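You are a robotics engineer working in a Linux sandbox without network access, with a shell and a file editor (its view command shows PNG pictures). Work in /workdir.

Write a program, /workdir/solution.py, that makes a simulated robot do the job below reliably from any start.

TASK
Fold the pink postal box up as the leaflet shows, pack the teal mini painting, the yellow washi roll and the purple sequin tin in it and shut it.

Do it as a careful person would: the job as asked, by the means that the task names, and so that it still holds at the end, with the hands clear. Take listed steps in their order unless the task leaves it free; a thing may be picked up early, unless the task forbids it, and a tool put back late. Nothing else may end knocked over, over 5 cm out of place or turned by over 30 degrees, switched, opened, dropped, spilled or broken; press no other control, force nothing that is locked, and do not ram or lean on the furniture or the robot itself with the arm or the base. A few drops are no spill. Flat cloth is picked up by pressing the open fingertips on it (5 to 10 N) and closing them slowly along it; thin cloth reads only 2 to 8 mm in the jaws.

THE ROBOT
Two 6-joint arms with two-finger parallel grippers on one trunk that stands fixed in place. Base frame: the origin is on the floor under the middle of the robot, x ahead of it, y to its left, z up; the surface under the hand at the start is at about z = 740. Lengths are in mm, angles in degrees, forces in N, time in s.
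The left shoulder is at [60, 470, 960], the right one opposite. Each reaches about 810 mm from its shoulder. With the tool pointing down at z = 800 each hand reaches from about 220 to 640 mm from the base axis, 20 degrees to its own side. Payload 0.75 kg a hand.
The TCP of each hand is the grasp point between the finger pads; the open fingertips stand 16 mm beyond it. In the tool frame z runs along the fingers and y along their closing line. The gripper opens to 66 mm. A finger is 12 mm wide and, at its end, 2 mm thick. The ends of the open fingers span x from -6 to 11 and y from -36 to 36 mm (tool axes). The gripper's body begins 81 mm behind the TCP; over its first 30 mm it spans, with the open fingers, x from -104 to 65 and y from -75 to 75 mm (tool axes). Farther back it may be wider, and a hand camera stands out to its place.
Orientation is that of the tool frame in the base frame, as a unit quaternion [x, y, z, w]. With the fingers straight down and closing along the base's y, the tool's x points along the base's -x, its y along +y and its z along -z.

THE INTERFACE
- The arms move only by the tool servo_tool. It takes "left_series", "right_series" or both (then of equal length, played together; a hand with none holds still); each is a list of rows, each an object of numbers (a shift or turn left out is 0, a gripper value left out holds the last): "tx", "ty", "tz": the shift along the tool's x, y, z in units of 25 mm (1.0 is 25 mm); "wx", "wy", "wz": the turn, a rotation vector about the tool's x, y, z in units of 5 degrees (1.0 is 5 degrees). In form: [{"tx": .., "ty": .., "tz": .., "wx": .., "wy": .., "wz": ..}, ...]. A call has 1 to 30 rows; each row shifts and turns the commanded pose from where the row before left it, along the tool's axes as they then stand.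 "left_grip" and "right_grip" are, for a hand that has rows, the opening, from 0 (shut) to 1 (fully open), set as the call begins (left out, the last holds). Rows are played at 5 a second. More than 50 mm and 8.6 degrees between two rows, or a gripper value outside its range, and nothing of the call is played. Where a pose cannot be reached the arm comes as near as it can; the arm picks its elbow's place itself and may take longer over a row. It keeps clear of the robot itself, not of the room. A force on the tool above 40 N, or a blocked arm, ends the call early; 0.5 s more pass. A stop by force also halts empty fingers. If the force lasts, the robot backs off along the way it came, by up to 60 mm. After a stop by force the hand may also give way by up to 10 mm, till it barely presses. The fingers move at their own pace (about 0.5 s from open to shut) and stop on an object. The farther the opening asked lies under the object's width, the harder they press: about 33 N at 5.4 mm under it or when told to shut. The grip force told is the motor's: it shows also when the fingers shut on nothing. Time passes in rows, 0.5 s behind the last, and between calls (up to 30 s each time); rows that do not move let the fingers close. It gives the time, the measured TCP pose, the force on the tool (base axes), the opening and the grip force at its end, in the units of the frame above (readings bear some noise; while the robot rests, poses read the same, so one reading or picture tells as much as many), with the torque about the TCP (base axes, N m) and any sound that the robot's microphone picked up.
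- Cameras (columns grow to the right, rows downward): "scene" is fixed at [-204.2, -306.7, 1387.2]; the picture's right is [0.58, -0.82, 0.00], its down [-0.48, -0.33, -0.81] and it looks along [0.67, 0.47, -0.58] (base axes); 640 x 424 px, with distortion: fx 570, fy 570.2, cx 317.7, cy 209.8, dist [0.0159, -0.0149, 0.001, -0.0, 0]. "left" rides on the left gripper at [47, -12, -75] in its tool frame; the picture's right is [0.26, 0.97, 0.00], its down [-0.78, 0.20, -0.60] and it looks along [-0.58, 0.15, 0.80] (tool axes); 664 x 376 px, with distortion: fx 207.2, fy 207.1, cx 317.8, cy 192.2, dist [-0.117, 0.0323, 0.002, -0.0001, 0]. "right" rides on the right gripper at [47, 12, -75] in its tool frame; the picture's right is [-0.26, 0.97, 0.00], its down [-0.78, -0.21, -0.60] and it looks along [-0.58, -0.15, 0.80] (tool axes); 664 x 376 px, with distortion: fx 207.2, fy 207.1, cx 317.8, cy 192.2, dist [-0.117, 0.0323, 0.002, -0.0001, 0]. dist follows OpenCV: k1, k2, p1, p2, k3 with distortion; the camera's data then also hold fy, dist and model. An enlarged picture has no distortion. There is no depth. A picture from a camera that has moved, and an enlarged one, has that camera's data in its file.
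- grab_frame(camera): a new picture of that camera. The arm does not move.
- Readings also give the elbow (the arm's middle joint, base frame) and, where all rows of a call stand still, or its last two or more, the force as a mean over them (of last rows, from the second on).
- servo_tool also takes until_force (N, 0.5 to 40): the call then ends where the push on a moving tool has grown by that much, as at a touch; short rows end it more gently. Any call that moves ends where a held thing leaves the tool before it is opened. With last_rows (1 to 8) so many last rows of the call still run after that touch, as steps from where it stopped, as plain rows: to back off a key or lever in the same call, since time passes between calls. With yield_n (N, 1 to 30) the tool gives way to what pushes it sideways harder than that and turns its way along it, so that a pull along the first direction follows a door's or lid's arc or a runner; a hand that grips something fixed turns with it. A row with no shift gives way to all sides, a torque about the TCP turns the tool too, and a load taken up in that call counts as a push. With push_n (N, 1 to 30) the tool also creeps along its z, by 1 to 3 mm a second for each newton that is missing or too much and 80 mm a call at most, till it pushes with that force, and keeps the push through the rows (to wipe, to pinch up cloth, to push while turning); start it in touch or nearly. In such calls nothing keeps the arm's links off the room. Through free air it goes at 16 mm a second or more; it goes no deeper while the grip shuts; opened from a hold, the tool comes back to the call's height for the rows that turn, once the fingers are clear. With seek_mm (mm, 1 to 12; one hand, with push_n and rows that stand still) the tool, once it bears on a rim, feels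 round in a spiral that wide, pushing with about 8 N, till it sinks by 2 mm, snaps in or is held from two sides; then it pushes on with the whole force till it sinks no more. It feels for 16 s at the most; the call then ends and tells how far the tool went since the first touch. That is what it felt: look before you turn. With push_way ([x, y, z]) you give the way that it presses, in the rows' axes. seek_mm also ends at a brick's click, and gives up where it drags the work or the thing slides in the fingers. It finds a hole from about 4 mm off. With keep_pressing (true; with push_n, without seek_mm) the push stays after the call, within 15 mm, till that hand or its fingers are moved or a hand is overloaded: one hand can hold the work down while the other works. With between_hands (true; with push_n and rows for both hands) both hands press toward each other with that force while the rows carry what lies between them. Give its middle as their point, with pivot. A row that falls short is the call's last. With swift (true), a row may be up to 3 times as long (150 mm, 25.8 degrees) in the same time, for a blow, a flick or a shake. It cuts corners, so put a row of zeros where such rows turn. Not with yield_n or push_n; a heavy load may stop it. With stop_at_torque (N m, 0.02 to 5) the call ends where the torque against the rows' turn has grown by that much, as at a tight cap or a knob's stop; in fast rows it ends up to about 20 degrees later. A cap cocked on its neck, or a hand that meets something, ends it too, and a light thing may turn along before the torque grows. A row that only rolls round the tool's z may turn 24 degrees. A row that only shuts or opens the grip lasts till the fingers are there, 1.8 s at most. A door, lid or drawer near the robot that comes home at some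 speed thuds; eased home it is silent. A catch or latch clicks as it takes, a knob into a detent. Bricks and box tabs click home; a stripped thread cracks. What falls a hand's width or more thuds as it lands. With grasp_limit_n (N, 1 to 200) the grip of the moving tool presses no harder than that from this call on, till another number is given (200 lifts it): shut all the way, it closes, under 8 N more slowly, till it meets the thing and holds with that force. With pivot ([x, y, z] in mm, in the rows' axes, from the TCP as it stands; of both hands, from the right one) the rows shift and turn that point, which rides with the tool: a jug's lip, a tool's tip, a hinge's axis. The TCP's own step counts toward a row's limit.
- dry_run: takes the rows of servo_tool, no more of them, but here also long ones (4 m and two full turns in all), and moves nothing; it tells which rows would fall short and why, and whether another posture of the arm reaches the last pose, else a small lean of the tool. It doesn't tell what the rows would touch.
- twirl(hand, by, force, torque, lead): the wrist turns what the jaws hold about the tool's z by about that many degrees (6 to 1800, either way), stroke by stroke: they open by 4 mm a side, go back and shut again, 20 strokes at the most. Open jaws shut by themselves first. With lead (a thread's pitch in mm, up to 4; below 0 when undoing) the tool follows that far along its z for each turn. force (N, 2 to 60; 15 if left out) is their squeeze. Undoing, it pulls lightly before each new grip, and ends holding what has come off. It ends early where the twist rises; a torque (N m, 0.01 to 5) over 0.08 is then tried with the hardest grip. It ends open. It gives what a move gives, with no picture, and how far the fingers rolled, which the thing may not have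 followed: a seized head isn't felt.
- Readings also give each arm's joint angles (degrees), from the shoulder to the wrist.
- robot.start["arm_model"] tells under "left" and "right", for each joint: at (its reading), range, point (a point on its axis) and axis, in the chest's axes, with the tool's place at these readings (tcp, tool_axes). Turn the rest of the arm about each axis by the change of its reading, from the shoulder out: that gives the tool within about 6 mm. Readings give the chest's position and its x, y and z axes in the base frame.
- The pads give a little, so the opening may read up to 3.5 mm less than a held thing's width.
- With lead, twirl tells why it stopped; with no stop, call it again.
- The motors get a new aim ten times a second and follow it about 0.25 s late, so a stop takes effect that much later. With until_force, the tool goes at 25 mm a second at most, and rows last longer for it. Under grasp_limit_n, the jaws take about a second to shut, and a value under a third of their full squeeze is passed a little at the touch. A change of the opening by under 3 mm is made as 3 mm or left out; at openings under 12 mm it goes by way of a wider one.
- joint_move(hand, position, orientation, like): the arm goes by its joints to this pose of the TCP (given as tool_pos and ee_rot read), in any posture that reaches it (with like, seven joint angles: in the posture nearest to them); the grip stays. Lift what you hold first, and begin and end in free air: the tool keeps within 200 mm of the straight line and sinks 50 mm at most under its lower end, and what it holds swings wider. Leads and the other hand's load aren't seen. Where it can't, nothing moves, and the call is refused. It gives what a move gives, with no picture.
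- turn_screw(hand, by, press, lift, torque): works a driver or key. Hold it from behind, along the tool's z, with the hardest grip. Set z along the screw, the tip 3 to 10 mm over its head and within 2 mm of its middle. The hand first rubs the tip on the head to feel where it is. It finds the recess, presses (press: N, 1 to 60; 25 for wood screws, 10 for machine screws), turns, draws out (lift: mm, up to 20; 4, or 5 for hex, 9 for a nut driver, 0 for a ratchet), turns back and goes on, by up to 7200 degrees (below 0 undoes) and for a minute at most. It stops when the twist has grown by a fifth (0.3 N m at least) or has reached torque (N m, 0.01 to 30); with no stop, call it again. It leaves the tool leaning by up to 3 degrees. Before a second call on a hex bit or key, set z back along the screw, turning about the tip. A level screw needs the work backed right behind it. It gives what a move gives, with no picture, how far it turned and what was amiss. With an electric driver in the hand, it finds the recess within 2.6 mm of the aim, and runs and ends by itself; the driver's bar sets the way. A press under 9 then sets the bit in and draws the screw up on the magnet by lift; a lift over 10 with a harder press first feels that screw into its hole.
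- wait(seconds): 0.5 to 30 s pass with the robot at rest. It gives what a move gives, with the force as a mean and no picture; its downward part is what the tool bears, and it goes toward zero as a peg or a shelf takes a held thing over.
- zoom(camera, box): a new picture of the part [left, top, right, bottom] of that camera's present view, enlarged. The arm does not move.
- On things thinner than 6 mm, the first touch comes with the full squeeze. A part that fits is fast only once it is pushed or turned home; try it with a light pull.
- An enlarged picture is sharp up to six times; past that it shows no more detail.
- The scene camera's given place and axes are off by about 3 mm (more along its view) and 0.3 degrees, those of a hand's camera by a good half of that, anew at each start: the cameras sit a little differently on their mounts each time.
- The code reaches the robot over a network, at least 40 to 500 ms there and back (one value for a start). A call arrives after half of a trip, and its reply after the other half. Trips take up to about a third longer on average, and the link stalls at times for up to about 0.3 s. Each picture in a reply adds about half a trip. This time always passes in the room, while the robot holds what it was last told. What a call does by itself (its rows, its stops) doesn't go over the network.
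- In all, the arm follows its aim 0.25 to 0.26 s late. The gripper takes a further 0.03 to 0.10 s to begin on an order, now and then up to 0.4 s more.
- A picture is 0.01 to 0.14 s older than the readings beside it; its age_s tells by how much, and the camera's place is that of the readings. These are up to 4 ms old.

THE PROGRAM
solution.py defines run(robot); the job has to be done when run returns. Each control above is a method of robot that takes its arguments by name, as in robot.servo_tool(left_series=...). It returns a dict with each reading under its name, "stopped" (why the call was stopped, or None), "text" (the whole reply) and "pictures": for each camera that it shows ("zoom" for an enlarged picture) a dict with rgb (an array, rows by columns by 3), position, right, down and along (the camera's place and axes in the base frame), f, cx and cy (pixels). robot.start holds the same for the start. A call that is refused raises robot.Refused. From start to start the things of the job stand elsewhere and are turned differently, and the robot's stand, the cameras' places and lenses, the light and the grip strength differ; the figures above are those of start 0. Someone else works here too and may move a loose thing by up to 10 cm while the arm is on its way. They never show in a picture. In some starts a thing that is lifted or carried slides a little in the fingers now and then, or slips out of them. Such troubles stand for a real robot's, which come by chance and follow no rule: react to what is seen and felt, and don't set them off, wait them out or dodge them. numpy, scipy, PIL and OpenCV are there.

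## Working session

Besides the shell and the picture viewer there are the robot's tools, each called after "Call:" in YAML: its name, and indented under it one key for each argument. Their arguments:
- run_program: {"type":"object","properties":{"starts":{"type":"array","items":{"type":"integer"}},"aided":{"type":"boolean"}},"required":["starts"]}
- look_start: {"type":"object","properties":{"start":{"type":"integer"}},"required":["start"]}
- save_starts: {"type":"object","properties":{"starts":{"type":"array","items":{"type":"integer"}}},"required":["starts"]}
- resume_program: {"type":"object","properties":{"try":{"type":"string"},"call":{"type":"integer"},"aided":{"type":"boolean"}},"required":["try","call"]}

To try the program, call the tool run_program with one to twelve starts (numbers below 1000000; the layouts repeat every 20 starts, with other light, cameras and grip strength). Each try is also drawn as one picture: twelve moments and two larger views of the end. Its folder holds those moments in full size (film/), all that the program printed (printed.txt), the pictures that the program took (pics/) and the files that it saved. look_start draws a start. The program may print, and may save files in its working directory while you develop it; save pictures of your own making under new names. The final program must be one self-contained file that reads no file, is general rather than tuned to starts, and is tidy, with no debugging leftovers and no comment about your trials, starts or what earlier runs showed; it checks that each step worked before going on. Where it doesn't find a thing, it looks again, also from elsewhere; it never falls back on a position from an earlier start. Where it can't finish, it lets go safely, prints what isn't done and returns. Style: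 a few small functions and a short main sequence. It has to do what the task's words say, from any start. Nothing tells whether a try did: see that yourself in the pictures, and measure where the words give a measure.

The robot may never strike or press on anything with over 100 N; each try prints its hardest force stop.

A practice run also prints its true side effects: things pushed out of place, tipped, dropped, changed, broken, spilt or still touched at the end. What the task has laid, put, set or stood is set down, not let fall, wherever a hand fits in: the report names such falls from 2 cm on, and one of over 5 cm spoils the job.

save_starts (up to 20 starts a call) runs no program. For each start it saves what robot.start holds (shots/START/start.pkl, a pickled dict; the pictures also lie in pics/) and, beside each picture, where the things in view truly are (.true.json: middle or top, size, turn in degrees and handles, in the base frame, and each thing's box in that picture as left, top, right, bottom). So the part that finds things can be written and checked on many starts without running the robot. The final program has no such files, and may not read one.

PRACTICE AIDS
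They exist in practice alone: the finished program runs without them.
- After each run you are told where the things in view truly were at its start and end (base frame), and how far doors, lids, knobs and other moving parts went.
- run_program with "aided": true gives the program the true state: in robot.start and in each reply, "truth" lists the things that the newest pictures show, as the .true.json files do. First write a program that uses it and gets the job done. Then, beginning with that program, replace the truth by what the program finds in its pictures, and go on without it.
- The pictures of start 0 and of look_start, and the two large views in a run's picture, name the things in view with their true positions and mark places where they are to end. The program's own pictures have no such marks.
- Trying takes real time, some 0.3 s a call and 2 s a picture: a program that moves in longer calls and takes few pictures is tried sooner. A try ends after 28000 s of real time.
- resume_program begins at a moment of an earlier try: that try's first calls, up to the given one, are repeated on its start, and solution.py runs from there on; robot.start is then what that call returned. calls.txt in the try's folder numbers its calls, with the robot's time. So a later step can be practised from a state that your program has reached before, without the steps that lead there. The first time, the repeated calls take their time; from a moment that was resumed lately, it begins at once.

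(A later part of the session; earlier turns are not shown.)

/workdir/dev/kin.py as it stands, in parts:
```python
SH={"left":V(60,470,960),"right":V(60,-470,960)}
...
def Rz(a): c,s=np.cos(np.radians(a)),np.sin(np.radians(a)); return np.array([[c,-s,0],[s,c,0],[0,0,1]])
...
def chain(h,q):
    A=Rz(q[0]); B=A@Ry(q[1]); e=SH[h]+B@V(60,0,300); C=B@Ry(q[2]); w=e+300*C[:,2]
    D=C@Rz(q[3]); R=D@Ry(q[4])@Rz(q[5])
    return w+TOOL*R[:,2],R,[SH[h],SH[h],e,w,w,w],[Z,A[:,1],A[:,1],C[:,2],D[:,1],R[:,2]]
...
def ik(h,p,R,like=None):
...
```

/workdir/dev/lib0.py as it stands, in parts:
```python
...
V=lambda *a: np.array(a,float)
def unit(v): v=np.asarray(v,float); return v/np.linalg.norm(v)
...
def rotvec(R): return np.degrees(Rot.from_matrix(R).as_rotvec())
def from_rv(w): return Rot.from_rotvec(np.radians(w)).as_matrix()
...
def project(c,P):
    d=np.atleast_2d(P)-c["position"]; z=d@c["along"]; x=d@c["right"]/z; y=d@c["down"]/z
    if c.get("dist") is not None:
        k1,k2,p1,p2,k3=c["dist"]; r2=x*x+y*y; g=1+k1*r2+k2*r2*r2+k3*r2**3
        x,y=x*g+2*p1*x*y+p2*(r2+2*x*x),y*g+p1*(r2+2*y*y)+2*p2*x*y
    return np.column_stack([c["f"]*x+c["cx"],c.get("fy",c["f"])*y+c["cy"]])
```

Call:
run_program:
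  starts: [12,4]
  aided: true

```text
start 12: the program ran to its end; ended at 228 s after 104 calls; force stops 2, the hardest at 47 N; side effects: none; picture: runs/005_start12/film.png
truly, at the start (base frame, mm): pink postal box middle [413.0, 68.0, 749.0], turned -1.0 degrees; teal mini painting middle [472.0, -270.0, 756.0], turned -38.0 degrees; pink postal box inside top [413.0, 69.0, 751.0], turned -1.0 degrees; yellow washi roll middle [556.0, -235.0, 756.0], turned -40.0 degrees; purple sequin tin middle [323.0, -183.0, 756.0], turned -18.0 degrees; pink postal box left front ear middle [305.0, -24.0, 749.0], turned to -0.0 degrees (shut 90.0, open 0.0); pink postal box left side middle [306.0, 69.0, 749.0], turned to -0.0 degrees (shut 90.0, open 0.0); pink postal box front wall middle [412.0, -34.0, 749.0], turned to -0.0 degrees (shut 90.0, open 0.0); parcel project board middle [398.0, 75.0, 744.0], turned -91.0 degrees; pink postal box wall top middle [411.0, -72.0, 749.0], turned to 0.0 degrees (shut 90.0, open 0.0); pink postal box left back ear middle [307.0, 162.0, 749.0], turned to 0.0 degrees (shut 90.0, open 0.0); pink postal box inner wall middle [411.0, -110.0, 749.0], turned to 0.0 degrees (shut 90.0, open 0.0); pink postal box back wall middle [414.0, 170.0, 749.0], turned to -0.0 degrees (shut 90.0, open 0.0); pink postal box right front ear middle [518.0, -26.0, 749.0], turned to -0.0 degrees (shut 90.0, open 0.0); pink postal box right side middle [520.0, 67.0, 749.0], turned to -0.0 degrees (shut 90.0, open 0.0); pink postal box right back ear middle [520.0, 159.0, 749.0], turned to 0.0 degrees (shut 90.0, open 0.0)
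truly, at the end (base frame, mm): pink postal box middle [413.0, 68.0, 749.0], turned -1.0 degrees; teal mini painting middle [472.0, -270.0, 756.0], turned -38.0 degrees; pink postal box inside top [413.0, 69.0, 751.0], turned -1.0 degrees; yellow washi roll middle [556.0, -235.0, 756.0], turned -40.0 degrees; purple sequin tin middle [323.0, -183.0, 756.0], turned -18.0 degrees
truly, parts that move: pink postal box left front ear turns from 90 (shut) to 0 (open) degrees: -0 at the start, -0 to -0 on the way, -0 at the end; pink postal box left side turns from 90 (shut) to 0 (open) degrees: -0 at the start, -0 to -0 on the way, -0 at the end; pink postal box front wall turns from 90 (shut) to 0 (open) degrees: -0 at the start, -0 to -0 on the way, -0 at the end; pink postal box wall top turns from 90 (shut) to 0 (open) degrees: 0 at the start, 0 to 0 on the way, 0 at the end; pink postal box left back ear turns from 90 (shut) to 0 (open) degrees: 0 at the start, 0 to 0 on the way, 0 at the end; pink postal box inner wall turns from 90 (shut) to 0 (open) degrees: 0 at the start, 0 to 0 on the way, 0 at the end; pink postal box back wall turns from 90 (shut) to 0 (open) degrees: -0 at the start, -0 to -0 on the way, -0 at the end; pink postal box right front ear turns from 90 (shut) to 0 (open) degrees: -0 at the start, -0 to -0 on the way, -0 at the end
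STOP stopped in row 26 (left hand): the force on the tool passed its limit at 40 N (the readings are from after the stop); the commanded pose is now the measured one
STOP stopped in row 21 (left hand): the force on the tool passed its limit at 47 N (the readings are from after the stop); the commanded pose is now the measured one

start 4: the program ran to its end; ended at 184 s after 104 calls; force stops 0; side effects: none; picture: runs/005_start4/film.png
truly, at the start (base frame, mm): pink postal box middle [457.0, 131.0, 749.0], turned 0.0 degrees; teal mini painting middle [581.0, -217.0, 756.0], turned -52.0 degrees; pink postal box inside top [457.0, 133.0, 751.0], turned 0.0 degrees; yellow washi roll middle [563.0, -99.0, 756.0], turned -47.0 degrees; purple sequin tin middle [399.0, -202.0, 756.0], turned 160.0 degrees; pink postal box left front ear middle [350.0, 39.0, 749.0], turned to -0.0 degrees (shut 90.0, open 0.0); pink postal box left side middle [350.0, 131.0, 749.0], turned to -0.0 degrees (shut 90.0, open 0.0); pink postal box front wall middle [457.0, 29.0, 749.0], turned to -0.0 degrees (shut 90.0, open 0.0); parcel project board middle [442.0, 138.0, 744.0], turned -90.0 degrees; pink postal box wall top middle [457.0, -9.0, 749.0], turned to 0.0 degrees (shut 90.0, open 0.0); pink postal box left back ear middle [350.0, 224.0, 749.0], turned to 0.0 degrees (shut 90.0, open 0.0); pink postal box inner wall middle [457.0, -47.0, 749.0], turned to 0.0 degrees (shut 90.0, open 0.0); pink postal box back wall middle [457.0, 233.0, 749.0], turned to -0.0 degrees (shut 90.0, open 0.0); pink postal box right front ear middle [563.0, 38.0, 749.0], turned to -0.0 degrees (shut 90.0, open 0.0); pink postal box right side middle [564.0, 131.0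, 749.0], turned to -0.0 degrees (shut 90.0, open 0.0); pink postal box left lid wing middle [365.0, 333.0, 749.0], turned to 0.0 degrees (shut 90.0, open 0.0)
truly, at the end (base frame, mm): pink postal box middle [457.0, 131.0, 749.0], turned 0.0 degrees; teal mini painting middle [581.0, -217.0, 756.0], turned -52.0 degrees; pink postal box inside top [457.0, 133.0, 751.0], turned 0.0 degrees; yellow washi roll middle [563.0, -99.0, 756.0], turned -47.0 degrees; purple sequin tin middle [399.0, -202.0, 756.0], turned 160.0 degrees
truly, parts that move: pink postal box left front ear turns from 90 (shut) to 0 (open) degrees: -0 at the start, -0 to -0 on the way, -0 at the end; pink postal box left side turns from 90 (shut) to 0 (open) degrees: -0 at the start, -0 to -0 on the way, -0 at the end; pink postal box front wall turns from 90 (shut) to 0 (open) degrees: -0 at the start, -0 to -0 on the way, -0 at the end; pink postal box wall top turns from 90 (shut) to 0 (open) degrees: 0 at the start, 0 to 0 on the way, 0 at the end; pink postal box left back ear turns from 90 (shut) to 0 (open) degrees: 0 at the start, 0 to 0 on the way, 0 at the end; pink postal box inner wall turns from 90 (shut) to 0 (open) degrees: 0 at the start, 0 to 0 on the way, 0 at the end; pink postal box back wall turns from 90 (shut) to 0 (open) degrees: -0 at the start, -0 to -0 on the way, -0 at the end; pink postal box right front ear turns from 90 (shut) to 0 (open) degrees: -0 at the start, -0 to -0 on the way, -0 at the end
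```

```bash
cd /workdir/dev && cat > t2.py <<'E'
exec(open('lib0.py').read()); exec(open('kin.py').read())
np.set_printoptions(precision=2)
for run in('005_start12','005_start4'):
    out,T,_=pickle.load(open(f'../runs/{run}/out.pkl','rb'))
    prev=None
    for k,(h,cmd,r,pic) in enumerate(out):
        p=np.array(r[h+'_tool_pos']);R=Rot.from_quat(r[h+'_ee_rot']).as_matrix()
        q=ik(h,p,R); qc=ik(h,*cmd)
        if (run=='005_start12' and (k<14 or r['stopped'])) or (run=='005_start4' and 24<=k<34): print(k,h[0],np.round(q),np.sign(q-prev).astype(int) if prev is not None else '',qc-q,np.round(p-cmd[0]),np.round(r[h+'_contact_force']),'STOP %s'%p if r['stopped'] else '')
        prev=q
ims=[o[3]['rgb'][...,::-1] for o in out[::5]][:9]
cv2.imwrite('/tmp/a.png',np.vstack([np.hstack(ims[i*3:i*3+3]) for i in range(3)]))
E
python3 t2.py
```

```text
0 l [-39.  17. 117.  19.  53. -36.]  [ 0.11 -0.06 -0.88 -0.7   0.16  0.49] [-3.  4. -3.] [ 2. -2.  5.] 
1 l [-41.  15. 119.  -7.  46. -17.] [-1 -1  1 -1 -1  1] [-0.06 -1.86 -0.45 -1.1   0.18  0.82] [ -3.   7. -14.] [ 7. -5. -3.] 
2 l [-53.  39.  71. -17.  51. -95.] [-1  1 -1 -1  1 -1] [ 0.16 -0.61 -1.96 -0.37  0.75 -0.13] [ -5.   6. -18.] [-9. 12.  1.] 
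3 l [ -53.    4.  127.   12.   48. -122.] [-1 -1  1  1 -1 -1] [ 0.2  -1.79 -0.41 -0.38  0.15  0.65] [ -3.   4. -11.] [ 8. -8. -5.] 
4 l [-57.  19. 102.   6.  66. -56.] [-1  1 -1 -1  1  1] [ 0.16 -0.55 -1.19 -0.5   0.25  0.47] [-3.  6. -9.] [-6. 10.  1.] 
5 l [-72.  14. 126.  52.  38. -99.] [-1 -1  1  1 -1 -1] [ 0.1  -1.72 -0.77 -0.22 -0.23  0.29] [ -3.   9. -14.] [  4. -10.  -4.] 
6 l [-25.  20. 103. -21.  68.  11.] [ 1  1 -1 -1  1  1] [ 0.15  0.17 -1.46 -0.77  0.53  0.39] [-6.  5. -6.] [-11.   3.  -0.] 
7 l [-46.  37.  84.  -9.  55.  32.] [-1  1 -1  1 -1  1] [ 0.06 -0.13 -1.73 -0.56  0.25  0.81] [ -6.   8. -10.] [-9.  9.  2.] 
8 l [-51.  15. 124.  41.  36. -13.] [-1 -1  1  1 -1 -1] [-0.25 -1.54 -1.58 -1.48  0.4   1.06] [ -5.  12. -16.] [ 7. -8. -4.] 
9 l [ -35.   33.   86.  -16.   75. -117.] [ 1  1 -1 -1  1 -1] [ 0.19 -1.61 -0.54 -0.66  0.2   0.11] [ -4.   4. -15.] [ 9. -7. -0.] 
10 l [-50.  47.  62.   2.  73. -11.] [-1  1 -1  1 -1  1] [-0.03 -0.26 -1.97 -0.66  0.14  0.81] [ -5.   9. -12.] [-11.  12.   1.] 
11 l [-36.  19. 120. -26.  41. -12.] [ 1 -1  1 -1 -1 -1] [ 0.79 -1.87 -0.46 -1.63  0.16  1.95] [ -9.   4. -15.] [ 9. -7. -6.] 
12 l [ -58.   -7.  147.   41.   38. -113.] [-1 -1  1  1 -1 -1] [-0.18 -1.4  -0.05  0.12 -0.24 -0.2 ] [-1.  4. -6.] [ 6. -7. -5.] 
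13 l [-46.  23. 106.  -1.  52.  38.] [ 1  1 -1 -1  1  1] [ 0.02 -0.28 -1.38 -0.69  0.47  0.39] [-4.  7. -8.] [-8.  8.  1.] 
24 r [ 67.  51.  53.  -4.  33. 142.] [ 1  1 -1 -1 -1  1] [ 0.08  0.72 -0.66  0.02 -0.46  0.4 ] [-0. -3.  3.] [ -8. -24.   2.] 
25 r [54. 37. 84. 27. 24. 76.] [-1 -1  1  1 -1 -1] [-0.23 -1.74  0.37  0.49 -0.39 -0.74] [ -3.  -1. -17.] [11. 15. -5.] 
26 r [48. 39. 85. 64. 32. 82.] [-1  1  1  1  1  1] [-0.03  0.56  0.73  1.18 -0.35 -0.75] [2. 2. 9.] [-0. -0.  4.] 
27 r [58. 40. 81. 31. 23. 40.] [ 1  1 -1 -1 -1 -1] [ 0.18  0.63 -0.2   0.13 -0.69 -0.57] [ 0. -2.  4.] [ -8. -12.   5.] 
28 r [ 47.  29.  87.  15.  45. 128.] [-1 -1  1 -1  1  1] [-0.23 -1.57 -0.14  0.11 -0.12 -0.18] [ -4.  -1. -16.] [ 4.  5. -7.] 
29 r [ 49.  35.  85. -21.  32.  62.] [ 1  1 -1 -1 -1 -1] [-0.09  0.83  0.5  -0.83 -0.7   0.07] [ 0.  3. 10.] [4. 4. 5.] 
30 r [49. 32. 91. 29. 37. 13.] [-1 -1  1  1  1 -1] [-0.12 -1.67  0.58  0.1  -0.15 -0.29] [ -1.   0. -13.] [12. 13. -6.] 
31 r [ 36.  38.  70.  22.  53. -68.] [-1  1 -1 -1  1 -1] [-0.18  0.49 -0.22 -0.31 -0.22 -0.53] [-3.  2.  4.] [-18. -13.  -0.] 
32 r [ 57.  53.  48. -10.  77.  46.] [ 1  1 -1 -1  1  1] [ 0.15  0.63 -0.19 -0.22 -0.33  0.4 ] [ 0. -1.  5.] [-14. -25.  -1.] 
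33 r [58. 43. 63.  4. 66. 43.] [ 1 -1  1  1 -1 -1] [ 0.18 -2.1   1.08  0.15 -1.11 -0.06] [  1.  -3. -15.] [14. 22. -2.] 
```

View /tmp/a.png

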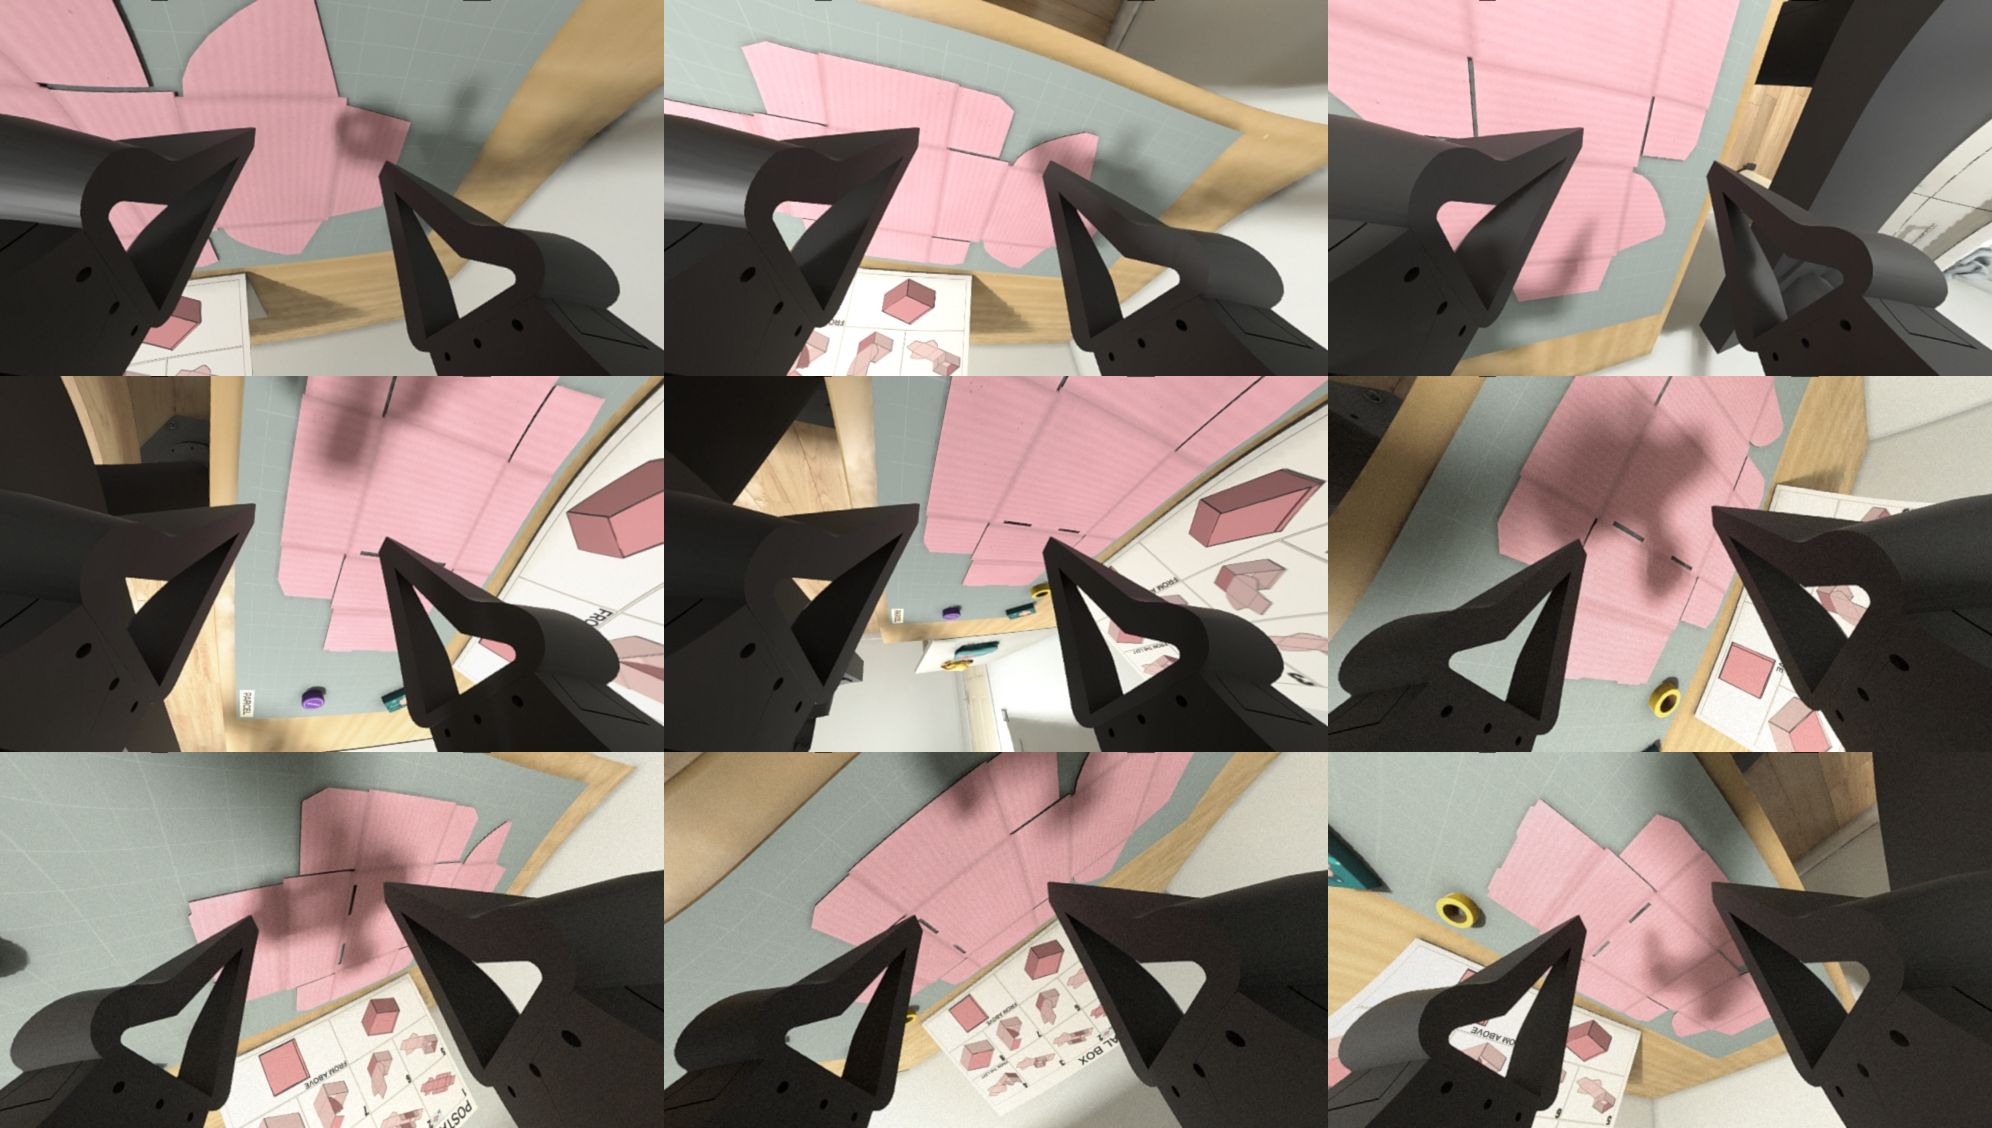

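```bash
cd /workdir/dev && cat > fit0.py <<'E'
from scipy.optimize import least_squares
HALF=[(0,-211),(22,-211),(24,-214),(54.5,-214),(56.5,-211),(65.8,-211),(69,-137.5),(73,-137.5),(73,-66.5),None,(74.7,-63.7),(74.7,-123.2),(129.5,-123.2),(139.5,-103.3),(139.5,-63.7),(141.3,-63.7),(141.3,63.7),(139.5,63.7),(139.5,103.3),(129.5,123.2),(74.7,123.2),(74.7,63.7),None,(71.5,66.5),(71.5,137.2),(67.8,137.2),(67.8,143.7),(79,146),(92.5,154),(104,167),(117,186),(129,211.5),(129,229.2),(67.8,253.3),(67.8,260.2),(62.3,260.2),(50.7,322),(0,322)]
def outline(step=4):
    P=[];N=[]
    for a,b in zip(HALF,HALF[1:]):
        if a is None or b is None: continue
        a,b=V(*a,0),V(*b,0); L=np.linalg.norm(b-a)
        if L<9: continue
        n=np.cross((b-a)/L,Z)
        for t in np.linspace(2.5,L-2.5,max(2,int(L/step))):
            p=a+(b-a)*t/L
            if 70<p[0]<76 and abs(p[1])<126: continue
            P+=[p,p*V(-1,1,1)];N+=[n,n*V(-1,1,1)]
    return np.array(P),np.array(N)
OP,ON=outline()
def moved(c,x):
    R=from_rv(x[3:6]); d=dict(c); d["position"]=c["position"]+x[:3]
    for k in("right","down","along"): d[k]=R@c[k]
    return d
def sample(im,uv):
    s=uv.shape[:-1]; uv=uv.reshape(-1,2).astype(np.float32); n=len(uv); w=512; m=-n%w
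    uv=np.vstack([uv,np.zeros((m,2),np.float32)]).reshape(-1,w,2)
    o=cv2.remap(im,uv[...,0],uv[...,1],cv2.INTER_LINEAR,borderValue=np.nan)
    return o.reshape(n+m,-1)[:n].reshape(s+im.shape[2:])
def classes(c):
    im=cv2.GaussianBlur(c["rgb"].astype(np.float32),(0,0),.7); r,g,b=im.transpose(2,0,1); s=r+g+b+10
    pink=((r-g)/s>.06)&((b-g)/s>-.03)&(s>170)&((b-r)/s<.03)
    dark=cv2.dilate(cv2.morphologyEx((s<200).astype(np.uint8)*(~pink),cv2.MORPH_OPEN,np.ones((6,6))),np.ones((3,3)))>0
    board=((r-g)/s<.02)&~dark
    return im,pink,board,dark
def front(c,P):
    d=P-c["position"]; z=d@c["along"]; return (z>10)&(np.linalg.norm(d,axis=-1)<2.3*z)
def fit_flat(c,B,yaw,x0=None):
    im,pink,board,dark=classes(c); R=Rz(yaw); P=OP@R.T+B; N=ON@R.T
    sg=pink.astype(np.float32)-board
    x=np.zeros(6) if x0 is None else x0.copy()
    if x0 is None:
        best=-1e9
        s=cv2.GaussianBlur(sg,(0,0),2)
        for a in np.arange(-7,7.1,1):
          for b in np.arange(-7,7.1,1):
            for t in(-3,0,3):
                y=np.r_[0,0,0,a*c["right"]+b*c["down"]+t*c["along"]]; d=moved(c,y); k=front(d,P)
                u=sample(s,project(d,P[k]-8*N[k])); v=sample(s,project(d,P[k]+8*N[k])); sc=np.nansum(np.clip(u,0,1)*np.clip(-v,0,1))
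                if sc>best: best,x=sc,y
    red=im[...,0]-im[...,1]; red[dark]=np.nan
    for W in(16,10,6,4,3,3):
        d=moved(c,x); k=front(d,P); Pk,Nk=P[k],N[k]
        uv=project(d,Pk); t=project(d,Pk+np.cross(Z,Nk))-uv; t/=np.linalg.norm(t,axis=1)[:,None]; n=t[:,::-1]*V(1,-1)
        n*=np.sign(np.sum(n*(project(d,Pk+Nk)-uv),1))[:,None]
        o=np.arange(-W-2,W+2.1,.5); pr=sample(red,uv[:,None]+o[None,:,None]*n[:,None])
        gr=np.nan_to_num(pr[:,:-4]-pr[:,4:]); i=gr[:,1:-1].argmax(1)+1; j=np.arange(len(i))
        a,b,e=gr[j,i-1],gr[j,i],gr[j,i+1]; off=o[i+2]+.25*(a-e)/np.minimum(a-2*b+e,-1e-3)
        hit=uv+off[:,None]*n
        g=(b>12)&(a>0)&(e>0)&(sample(pink.astype(np.float32),hit-3*n)>.5)&(sample(board.astype(np.float32),hit+5*n)>.5)
        if g.sum()<20: return None
        f=lambda y: np.r_[np.sum((project(moved(c,y),Pk[g])-hit[g])*n[g],1),y[:3]/30,y[3:]/10]
        r=least_squares(f,x,loss="cauchy",f_scale=max(.4,W/8)); x=r.x
    res=f(x)[:-6]; inl=abs(res)<1
    return x,np.median(abs(res)),(Pk[g][inl]-B)@R,hit[g][inl],n[g][inl],np.sqrt(np.diag(np.linalg.inv(r.jac.T@r.jac)))*.3
E
cat > t3.py <<'E'
exec(open('lib0.py').read()); exec(open('kin.py').read()); exec(open('fit0.py').read())
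np.set_printoptions(precision=1)
res={}
for run in('005_start12','005_start4'):
    out,T,_=pickle.load(open(f'../runs/{run}/out.pkl','rb'))
    a,b=np.array(T['left back ear']['centre'])+T['right back ear']['centre'],np.array(T['left front ear']['centre'])+T['right front ear']['centre']
    a,b=np.array(T['lid flap']['centre']),np.array(T['inner wall']['centre'])
    yaw=-np.degrees(np.arctan2(*(a-b)[:2])); B=np.array(T['box']['centre']);B[2]=751; print(B,yaw)
    res[run]=[]
    for k,(h,cmd,r,pic) in enumerate(out):
        f=fit_flat(pic,B,yaw)
        if f is None: print(k,'fail'); continue
        x=f[0]; p=np.array(r[h+'_tool_pos']);R=Rot.from_quat(r[h+'_ee_rot']).as_matrix()
        D=from_rv(x[3:]); pt=pic['position']+x[:3]+D@(p-pic['position']); q=ik(h,p,R); qt=ik(h,pt,D@R)
        if k%4==0: print(k,h[0],'res%.2f'%f[1],len(f[2]),'tcp',pt-p,'rot',x[3:],'q',np.round(q),'dq',qt-q,'sd',f[5][:3])
        res[run].append((h,cmd,r,{k:v for k,v in pic.items() if k!='rgb'},f,B,yaw))
pickle.dump(res,open('cal.pkl','wb'))
E
time python3 t3.py
```

```text
[413.  68. 751.] -0.6134217382420983
0 l res0.10 139 tcp [ -1.5 -12.3   0.9] rot [-2.  -4.5 -1.8] q [-39.  17. 117.  19.  53. -36.] dq [-2.5 -1.6  2.5  3.2 -4.7 -4.3] sd [0.1 0.2 0.1]
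4 l res0.08 126 tcp [ -4.  -12.3  -0.6] rot [-2.5 -4.4 -0.4] q [-57.  19. 102.   6.  66. -56.] dq [-2.6 -1.1  1.8  2.8 -4.7 -4.2] sd [0.2 0.3 0.4]
8 l res0.09 174 tcp [-12.4 -21.3   2.9] rot [-3.7 -2.  -2.8] q [-51.  15. 124.  41.  36. -13.] dq [-3.2 -1.1  1.6  3.8 -3.7 -5.5] sd [0.1 0.1 0.2]
12 l res0.09 94 tcp [-13.2 -16.5   2.5] rot [-3.8 -1.1 -2.7] q [ -58.   -7.  147.   41.   38. -113.] dq [-4.1 -1.7  1.4  1.7 -2.5 -4.3] sd [0.4 0.4 1.2]
16 l res0.06 124 tcp [-4.4 -5.9  0.4] rot [-1.2 -4.3  0.7] q [-50.  17. 112. -21.  39. -50.] dq [-2.5 -1.4  2.6  3.1 -6.  -3.9] sd [0.1 0.3 0.2]
20 l res0.07 80 tcp [-14.3 -13.6   3.1] rot [-3.8 -2.5 -1.2] q [ -66.   22.  106.   13.   37. -109.] dq [-2.8 -1.   2.2  4.1 -5.  -5.4] sd [0.3 0.7 1.1]
24 r res0.12 166 tcp [ 1.2  1.1 -2.9] rot [ 0.4 -0.8  3.2] q [49. 57. 36. 13. 96. 41.] dq [ 0.3  0.7 -0.9 -0.8  0.1 -3. ] sd [0.2 0.2 0.1]
28 r res0.06 269 tcp [ 0.4  2.7 -1.5] rot [-0.6 -0.5  3.5] q [ 47.  38.  70.  -4.  74. -19.] dq [ 0.5  0.4 -0.5 -0.9 -0.1 -2.7] sd [0.1 0.1 0.1]
32 r res0.11 99 tcp [0.5 3.1 0.4] rot [-1.7 -1.   3.4] q [ 48.  27. 107. -31.  22.  71.] dq [ 0.3  0.3 -0.5 -0.7  0.3 -3. ] sd [0.5 0.2 0.7]
36 r res0.09 268 tcp [-0.8  3.  -1.4] rot [-0.8 -1.8  3.3] q [ 32.  25.  94.  26.  44. -78.] dq [ 0.6  0.3 -0.2 -0.9 -0.3 -2.7] sd [0.2 0.1 0.1]
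40 r res0.15 179 tcp [ 1.2  3.1 -0.6] rot [-1.6 -1.3  3.5] q [ 71.  17. 115. -43.  34.  88.] dq [ 0.1  0.5 -0.4 -1.  -0.1 -3. ] sd [0.1 0.1 0.3]
44 r res0.13 95 tcp [ 1.7  2.1 -1.5] rot [-0.6 -0.7  3.7] q [56. 35. 86. -4. 57. 29.] dq [ 0.3  0.6 -0.7 -1.   0.1 -2.9] sd [0.2 0.1 0.2]
[457. 131. 751.] -0.0
0 l res0.14 136 tcp [-3.4  1.2  1.3] rot [-3.3  1.5  4.2] q [-26.  16. 115.  19.  51. -24.] dq [ 1.9 -0.6 -0.  -4.9  0.3  1.1] sd [0.2 0.2 0.1]
4 l res0.08 88 tcp [-2.4  1.8  4.9] rot [-3.2  2.8  4.2] q [ -38.    0.  129.   10.   45. -105.] dq [ 2.6 -0.9 -0.3 -5.9  1.4  2.3] sd [0.4 0.3 0.4]
8 l res0.09 140 tcp [3.1 0.8 7.5] rot [-3.8  2.   3.5] q [-36.  34.  85. -12.  55.  43.] dq [ 1.9 -0.8  0.6 -5.  -0.2  0.9] sd [0.2 0.2 0.1]
12 l res0.10 184 tcp [7.9 0.8 8.1] rot [-3.3  0.9  4.6] q [-23.  19. 117. -27.  46.   0.] dq [ 2.3 -0.5 -0.1 -4.6  0.7  0.8] sd [0.1 0.1 0.1]
16 l res0.16 174 tcp [ 0.8 -0.5  4.5] rot [-4.   0.7  4. ] q [-18.  18. 111.   1.  50.  48.] dq [ 2.  -0.6  0.1 -5.2  0.1  1.2] sd [0.2 0.1 0.1]
20 l res0.07 117 tcp [3.5 7.6 5.1] rot [-2.4  2.4  4.5] q [-53.  12. 121.   8.  22.  33.] dq [ 2.  -1.3  0.7 -5.6  0.2  1.5] sd [0.4 0.9 0.6]
24 r res0.11 244 tcp [-3.5  3.8  4.2] rot [ 0.2 -3.1  2.7] q [ 67.  51.  53.  -4.  33. 142.] dq [ 0.5 -0.5  0.8 -1.2 -1.8 -2.4] sd [0.1 0.2 0.1]
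28 r res0.09 106 tcp [-0.7  2.1  0.6] rot [-0.1 -2.7  2.9] q [ 47.  29.  87.  15.  45. 128.] dq [ 0.6 -0.5  0.9 -1.  -1.8 -2.5] sd [0.4 0.5 0.2]
32 r res0.12 107 tcp [-0.2  4.5  0.5] rot [ 0.1 -1.6  3.4] q [ 57.  53.  48. -10.  77.  46.] dq [ 0.6 -0.5  1.1 -1.3 -1.9 -2.2] sd [0.2 0.2 0.3]
36 r res0.10 201 tcp [-2.3  5.7  2.8] rot [-0.6 -2.3  3.5] q [ 49.  46.  72. -10.  34. -40.] dq [ 0.7 -0.3  0.6 -1.3 -1.5 -2.2] sd [0.1 0.1 0.1]
40 r res0.10 182 tcp [0.7 4.2 0.4] rot [ 0.7 -1.7  3. ] q [57. 49. 43.  3. 86.  1.] dq [ 0.5 -0.3  0.4 -1.  -1.5 -2.5] sd [0.3 0.1 0.3]
44 r res0.10 99 tcp [-0.4  1.7 -1.2] rot [ 0.1 -2.7  2.6] q [ 37.  46.  63.  24.  64. 111.] dq [ 0.5 -0.7  1.4 -0.9 -2.1 -2.7] sd [0.3 0.4 0.1]
real	0m12.710s
user	0m12.620s
sys	0m0.232s
```

```bash
cd /workdir/dev && cat > t4.py <<'E'
exec(open('lib0.py').read()); exec(open('kin.py').read()); exec(open('fit0.py').read())
np.set_printoptions(precision=2)
res=pickle.load(open('cal.pkl','rb'))
def grav(h,q):
    p,R,O,A=chain(h,q)
    ms=[(0.8,(O[1]+O[2])/2,1),(0.8,(O[2]+O[3])/2,2),(0.9,O[3]+R@V(-8,0,85),5)]
    return np.array([sum(m*np.cross(c-O[j],V(0,0,-9.81e-3))@A[j] for m,c,l in ms if l>=j) for j in range(6)])
def trial(D,terms,show=False):
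    names=[t for t in terms]; sizes={'off':6,'cam':6,'grav':6,'back':6,'base':6,'len':4,'gain':6,'sgn':6,'sin':12,'err':6,'sin2':12,'tool':3}
    pri={'off':[3]*6,'cam':[2]*3+[.3]*3,'grav':[3]*6,'back':[1]*6,'base':[3]*3+[.5]*3,'len':[2]*4,'gain':[2]*6,'sgn':[1]*6,'sin':[1]*12,'err':[1]*6,'sin2':[1]*12}
    def un(x):
        o={k:np.zeros(v) for k,v in sizes.items()};i=0
        for t in names: o[t]=x[i:i+sizes[t]]; i+=sizes[t]
        return o
    def f(x):
        o=un(x); r=[]
        for h,q,qc,gq,cl,Cm,pt,Ct,W in D:
            qr=np.radians(q)
            qq=q+o['off']+o['grav']*gq+o['gain']*(q-qm)/100+o['sgn']*np.tanh(gq/.03)+o['sin'][:6]*np.sin(qr)+o['sin'][6:]*np.cos(qr)+o['sin2'][:6]*np.sin(2*qr)+o['sin2'][6:]*np.cos(2*qr)+o['err']*(qc-q-em)+o['back']*np.sign(qc-q-em)
            p,R,O,A=chain(h,qq)
            p=p+o['len'][0]*unit(O[2]-O[1])+o['len'][1]*A[3]+o['len'][2]*R[:,2]+o['len'][3]*A[1]
            Bq=from_rv(o['base'][3:]); p=SH[h]+Bq@(p-SH[h])+o['base'][:3]; R=Bq@R
            c=p+R@(cl+o['cam'][:3]); C=R@from_rv(o['cam'][3:])@Cm
            r.append(np.r_[c-pt,rotvec(C@Ct.T)]*W)
        return np.r_[np.ravel(r),x/np.concatenate([pri[t] for t in names])*.3]
    qm=np.mean([d[1] for d in D],0); em=np.mean([d[2]-d[1] for d in D],0)
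    s=least_squares(f,np.zeros(sum(sizes[t] for t in names)),loss='soft_l1')
    r=s.fun[:6*len(D)].reshape(-1,6)/np.array([d[-1] for d in D])
    print('  ',terms,'rms mm %.2f deg %.2f'%(np.sqrt((r[:,:3]**2).sum(1).mean()),np.sqrt((r[:,3:]**2).sum(1).mean())))
    if show: print('      ',{k:v for k,v in un(s.x).items() if k in terms})
DD={}
for run,L in res.items():
  for hh in SH:
    D=[]
    for h,cmd,r,c,f,B,yaw in L:
        if h!=hh or f[5][:3].max()>.8: continue
        p=np.array(r[h+'_tool_pos']);R=Rot.from_quat(r[h+'_ee_rot']).as_matrix(); q=ik(h,p,R)
        C=np.column_stack([c['right'],c['down'],c['along']]); x=f[0]
        D.append((h,q,ik(h,*cmd),grav(h,q),R.T@(c['position']-p),R.T@C,c['position']+x[:3],from_rv(x[3:])@C,V(1,1,1,3,3,3)))
    DD[run,hh]=D
if __name__=='__main__':
  for k,D in DD.items():
    print(k,len(D),np.mean([d[4] for d in D],0),np.std([d[4] for d in D],0))
    trial(D,['off','cam'],1)
    for t in('grav','back','base','len','gain','sgn','sin'): trial(D,['off','cam',t])
    trial(D,['off','cam','grav','base','gain','sgn','back'],1)
E
time python3 t4.py
```

```text
('005_start12', 'left') 20 [ 48.25 -13.64 -74.54] [0.15 0.22 0.13]
   ['off', 'cam'] rms mm 3.56 deg 0.72
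       {'off': array([-2.5 , -0.85,  2.2 ,  2.62, -5.39, -3.78]), 'cam': array([-0.67,  1.69, -2.64, -0.28, -0.23, -0.05])}
   ['off', 'cam', 'grav'] rms mm 3.14 deg 0.66
   ['off', 'cam', 'back'] rms mm 3.36 deg 0.69
   ['off', 'cam', 'base'] rms mm 0.88 deg 0.19
   ['off', 'cam', 'len'] rms mm 3.24 deg 0.29
   ['off', 'cam', 'gain'] rms mm 2.96 deg 0.75
   ['off', 'cam', 'sgn'] rms mm 3.50 deg 0.64
   ['off', 'cam', 'sin'] rms mm 2.92 deg 0.77
   ['off', 'cam', 'grav', 'base', 'gain', 'sgn', 'back'] rms mm 0.70 deg 0.17
       {'off': array([-0.96, -0.75,  0.51,  2.65, -4.5 , -2.28]), 'cam': array([-1.41,  2.12, -1.92, -0.1 , -0.07, -0.06]), 'grav': array([-0.  ,  0.11, -0.24, -0.17, -0.29, -0.09]), 'back': array([ 0.02,  0.01, -0.01,  0.  , -0.02, -0.01]), 'base': array([-15.82,   0.01,  -0.78,   0.4 ,   0.13,  -0.03]), 'gain': array([-0.49, -1.23, -0.7 , -0.07, -0.66, -0.01]), 'sgn': array([-0.  , -0.08,  0.06,  0.01, -0.05, -0.02])}
('005_start12', 'right') 24 [ 47.69  12.77 -75.95] [0.16 0.18 0.16]
   ['off', 'cam'] rms mm 0.66 deg 0.14
       {'off': array([ 0.29,  0.2 , -0.09, -0.77, -0.19, -2.98]), 'cam': array([-1.6 ,  0.29,  0.55,  0.04, -0.06, -0.04])}
   ['off', 'cam', 'grav'] rms mm 0.64 deg 0.13
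   ['off', 'cam', 'back'] rms mm 0.64 deg 0.13
   ['off', 'cam', 'base'] rms mm 0.58 deg 0.10
   ['off', 'cam', 'len'] rms mm 0.62 deg 0.11
   ['off', 'cam', 'gain'] rms mm 0.54 deg 0.14
   ['off', 'cam', 'sgn'] rms mm 0.66 deg 0.13
   ['off', 'cam', 'sin'] rms mm 0.53 deg 0.14
   ['off', 'cam', 'grav', 'base', 'gain', 'sgn', 'back'] rms mm 0.45 deg 0.10
       {'off': array([ 0.21,  0.02,  0.48, -0.69, -0.2 , -3.06]), 'cam': array([-1.44,  0.13, -0.6 ,  0.02,  0.01, -0.04]), 'grav': array([-0.  ,  0.01, -0.15, -0.31, -0.14,  0.23]), 'back': array([-0.01,  0.  , -0.02,  0.02, -0.03, -0.01]), 'base': array([-0.34,  0.86, -1.62, -0.07, -0.12,  0.01]), 'gain': array([-0.29, -0.52, -0.54, -0.04, -0.17,  0.  ]), 'sgn': array([0.  , 0.  , 0.05, 0.  , 0.02, 0.02])}
('005_start4', 'left') 23 [ 48.3  -13.63 -74.54] [0.12 0.14 0.17]
   ['off', 'cam'] rms mm 1.61 deg 0.25
       {'off': array([ 1.92, -0.42,  0.53, -5.13, -0.29,  1.08]), 'cam': array([-1.68,  0.31, -3.46, -0.21, -0.04,  0.  ])}
   ['off', 'cam', 'grav'] rms mm 1.47 deg 0.25
   ['off', 'cam', 'back'] rms mm 1.50 deg 0.26
   ['off', 'cam', 'base'] rms mm 0.82 deg 0.14
   ['off', 'cam', 'len'] rms mm 1.00 deg 0.18
   ['off', 'cam', 'gain'] rms mm 1.15 deg 0.27
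   ['off', 'cam', 'sgn'] rms mm 1.60 deg 0.25
   ['off', 'cam', 'sin'] rms mm 1.01 deg 0.28
   ['off', 'cam', 'grav', 'base', 'gain', 'sgn', 'back'] rms mm 0.67 deg 0.14
       {'off': array([ 1.56, -0.  ,  0.16, -5.14, -0.16,  0.75]), 'cam': array([-1.58, -0.11, -3.96, -0.31, -0.01,  0.01]), 'grav': array([-0.  ,  0.08, -0.17, -0.33, -0.18, -0.03]), 'back': array([-0.01, -0.01, -0.01, -0.02, -0.01,  0.01]), 'base': array([-1.63,  4.65,  0.23, -0.22, -0.18,  0.04]), 'gain': array([-0.44, -1.04, -0.39,  0.2 , -0.21,  0.02]), 'sgn': array([ 0.  , -0.  ,  0.02,  0.03,  0.01, -0.04])}
('005_start4', 'right') 24 [ 47.64  12.81 -75.98] [0.13 0.15 0.13]
   ['off', 'cam'] rms mm 0.70 deg 0.15
       {'off': array([ 0.6 , -0.51,  0.84, -1.12, -1.7 , -2.4 ]), 'cam': array([-0.32, -0.02,  0.61, -0.01, -0.02, -0.02])}
   ['off', 'cam', 'grav'] rms mm 0.69 deg 0.15
   ['off', 'cam', 'back'] rms mm 0.69 deg 0.15
   ['off', 'cam', 'base'] rms mm 0.59 deg 0.11
   ['off', 'cam', 'len'] rms mm 0.66 deg 0.11
   ['off', 'cam', 'gain'] rms mm 0.66 deg 0.15
   ['off', 'cam', 'sgn'] rms mm 0.68 deg 0.16
   ['off', 'cam', 'sin'] rms mm 0.66 deg 0.15
   ['off', 'cam', 'grav', 'base', 'gain', 'sgn', 'back'] rms mm 0.50 deg 0.11
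       {'off': array([ 0.37, -0.2 ,  1.17, -1.18, -1.61, -2.59]), 'cam': array([-0.4 , -0.17, -0.67,  0.02,  0.  , -0.02]), 'grav': array([ 0.  , -0.02, -0.21, -0.12,  0.13,  0.34]), 'back': array([ 0.01,  0.01,  0.  ,  0.02,  0.  , -0.01]), 'base': array([-2.33,  0.84, -0.86, -0.02,  0.16,  0.01]), 'gain': array([-0.4 , -0.2 , -0.48, -0.  , -0.07,  0.03]), 'sgn': array([ 0.  , -0.02,  0.13, -0.01, -0.03, -0.03])}
real	0m29.484s
user	0m36.263s
sys	0m0.068s
```

```bash
cd /workdir/dev && cat > t5.py <<'E'
exec(open('lib0.py').read()); exec(open('kin.py').read())
np.set_printoptions(precision=2)
def grav(h,q):
    p,R,O,A=chain(h,q)
    ms=[(0.8,(O[1]+O[2])/2,1),(0.8,(O[2]+O[3])/2,2),(0.9,O[3]+R@V(-8,0,85),5)]
    return np.array([sum(m*np.cross(c-O[j],V(0,0,-9.81e-3))@A[j] for m,c,l in ms if l>=j) for j in range(6)])
def line(a,b,step=25,turn=7,n=None):
        w=rotvec(a[1].T@b[1])
        n=n or int(max(1,np.ceil(np.linalg.norm(b[0]-a[0])/step),np.ceil(np.linalg.norm(w)/turn)))
        return [(a[0]+(b[0]-a[0])*k/n,a[1]@from_rv(w*k/n)) for k in range(1,n+1)]
for run in('005_start12','005_start4'):
  out,T,_=pickle.load(open(f'../runs/{run}/out.pkl','rb'))
  for hh in SH:
    E=[];S=[];G=[];prev=None;RR=[]
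    for k,(h,cmd,r,pic) in enumerate(out):
        if h!=hh: continue
        p=np.array(r[h+'_tool_pos']);R=Rot.from_quat(r[h+'_ee_rot']).as_matrix()
        q=ik(h,p,R); qc=ik(h,*cmd)
        if prev is not None:
            qs=np.array([ik(h,*a) for a in [prev]+line(prev,cmd)])
            s=np.zeros(6); w=V(.15,1,.7,.3,.3,.3)
            for d in np.diff(qs,axis=0): s=np.clip(s+d/w,-1,1)
            E.append(qc-q);S.append(s);G.append(grav(h,q)); RR.append(R)
        prev=cmd
    E,S,G=map(np.array,(E,S,G))
    print(run,hh)
    for j in range(6):
        A=np.column_stack([np.ones(len(E)),S[:,j]]+([G[:,j]] if j else []))
        x=np.linalg.lstsq(A,E[:,j],rcond=None)[0]
        print('  j',j,x,'rms %.2f'%np.std(A@x-E[:,j]),'G range',G[:,j].min().round(2),G[:,j].max().round(2))
E
python3 t5.py; grep -n "" ../runs/005_start12/calls.txt | sed -n '1,4p;50,56p'
```

```text
005_start12 left
  j 0 [0.18 0.2 ] rms 0.15 G range 0.0 0.0
  j 1 [-0.43  0.83 -0.1 ] rms 0.21 G range 3.06 9.01
  j 2 [-0.23  0.37 -0.27] rms 0.36 G range 2.58 3.82
  j 3 [-0.73  0.21 -0.84] rms 0.35 G range -0.36 0.21
  j 4 [ 0.1   0.08 -0.28] rms 0.29 G range -0.41 0.29
  j 5 [ 0.61  0.23 -0.25] rms 0.41 G range -0.03 0.03
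005_start12 right
  j 0 [0.21 0.14] rms 0.14 G range 0.0 0.0
  j 1 [-0.94  1.14 -0.06] rms 0.26 G range 6.14 9.95
  j 2 [ 0.19  0.57 -0.29] rms 0.44 G range 2.93 4.13
  j 3 [ 0.83  0.03 -0.  ] rms 0.44 G range -0.36 0.46
  j 4 [ 0.49  0.24 -0.15] rms 0.33 G range -0.17 0.48
  j 5 [-0.4   0.05  2.97] rms 0.58 G range -0.04 0.05
005_start4 left
  j 0 [0.03 0.13] rms 0.14 G range 0.0 0.0
  j 1 [ 1.25  1.08 -0.17] rms 0.18 G range 2.79 9.55
  j 2 [-0.73  0.53  0.18] rms 0.22 G range 2.68 3.83
  j 3 [ 0.44  0.12 -0.04] rms 0.34 G range -0.4 0.23
  j 4 [-0.16  0.28 -0.29] rms 0.23 G range -0.35 0.36
  j 5 [-0.26  0.21 -7.8 ] rms 0.38 G range -0.03 0.03
005_start4 right
  j 0 [0.02 0.15] rms 0.09 G range 0.0 0.0
  j 1 [ 2.78  1.29 -0.41] rms 0.20 G range 7.46 9.65
  j 2 [-3.49  0.35  1.05] rms 0.37 G range 3.28 4.11
  j 3 [-0.16  0.22 -1.02] rms 0.31 G range -0.33 0.36
  j 4 [-0.71  0.23  0.34] rms 0.27 G range -0.01 0.42
  j 5 [ 0.08  0.33 -5.45] rms 0.38 G range -0.03 0.05
1:1 6.0 s servo_tool
2:2 6.4 s grab_frame
3:3 11.3 s servo_tool
4:4 14.4 s servo_tool
50:50 105.6 s servo_tool
51:51 106.0 s grab_frame
52:52 108.2 s servo_tool
53:53 113.5 s servo_tool
54:54 118.8 s servo_tool
55:55 121.2 s servo_tool
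56:56 121.5 s grab_frame
```

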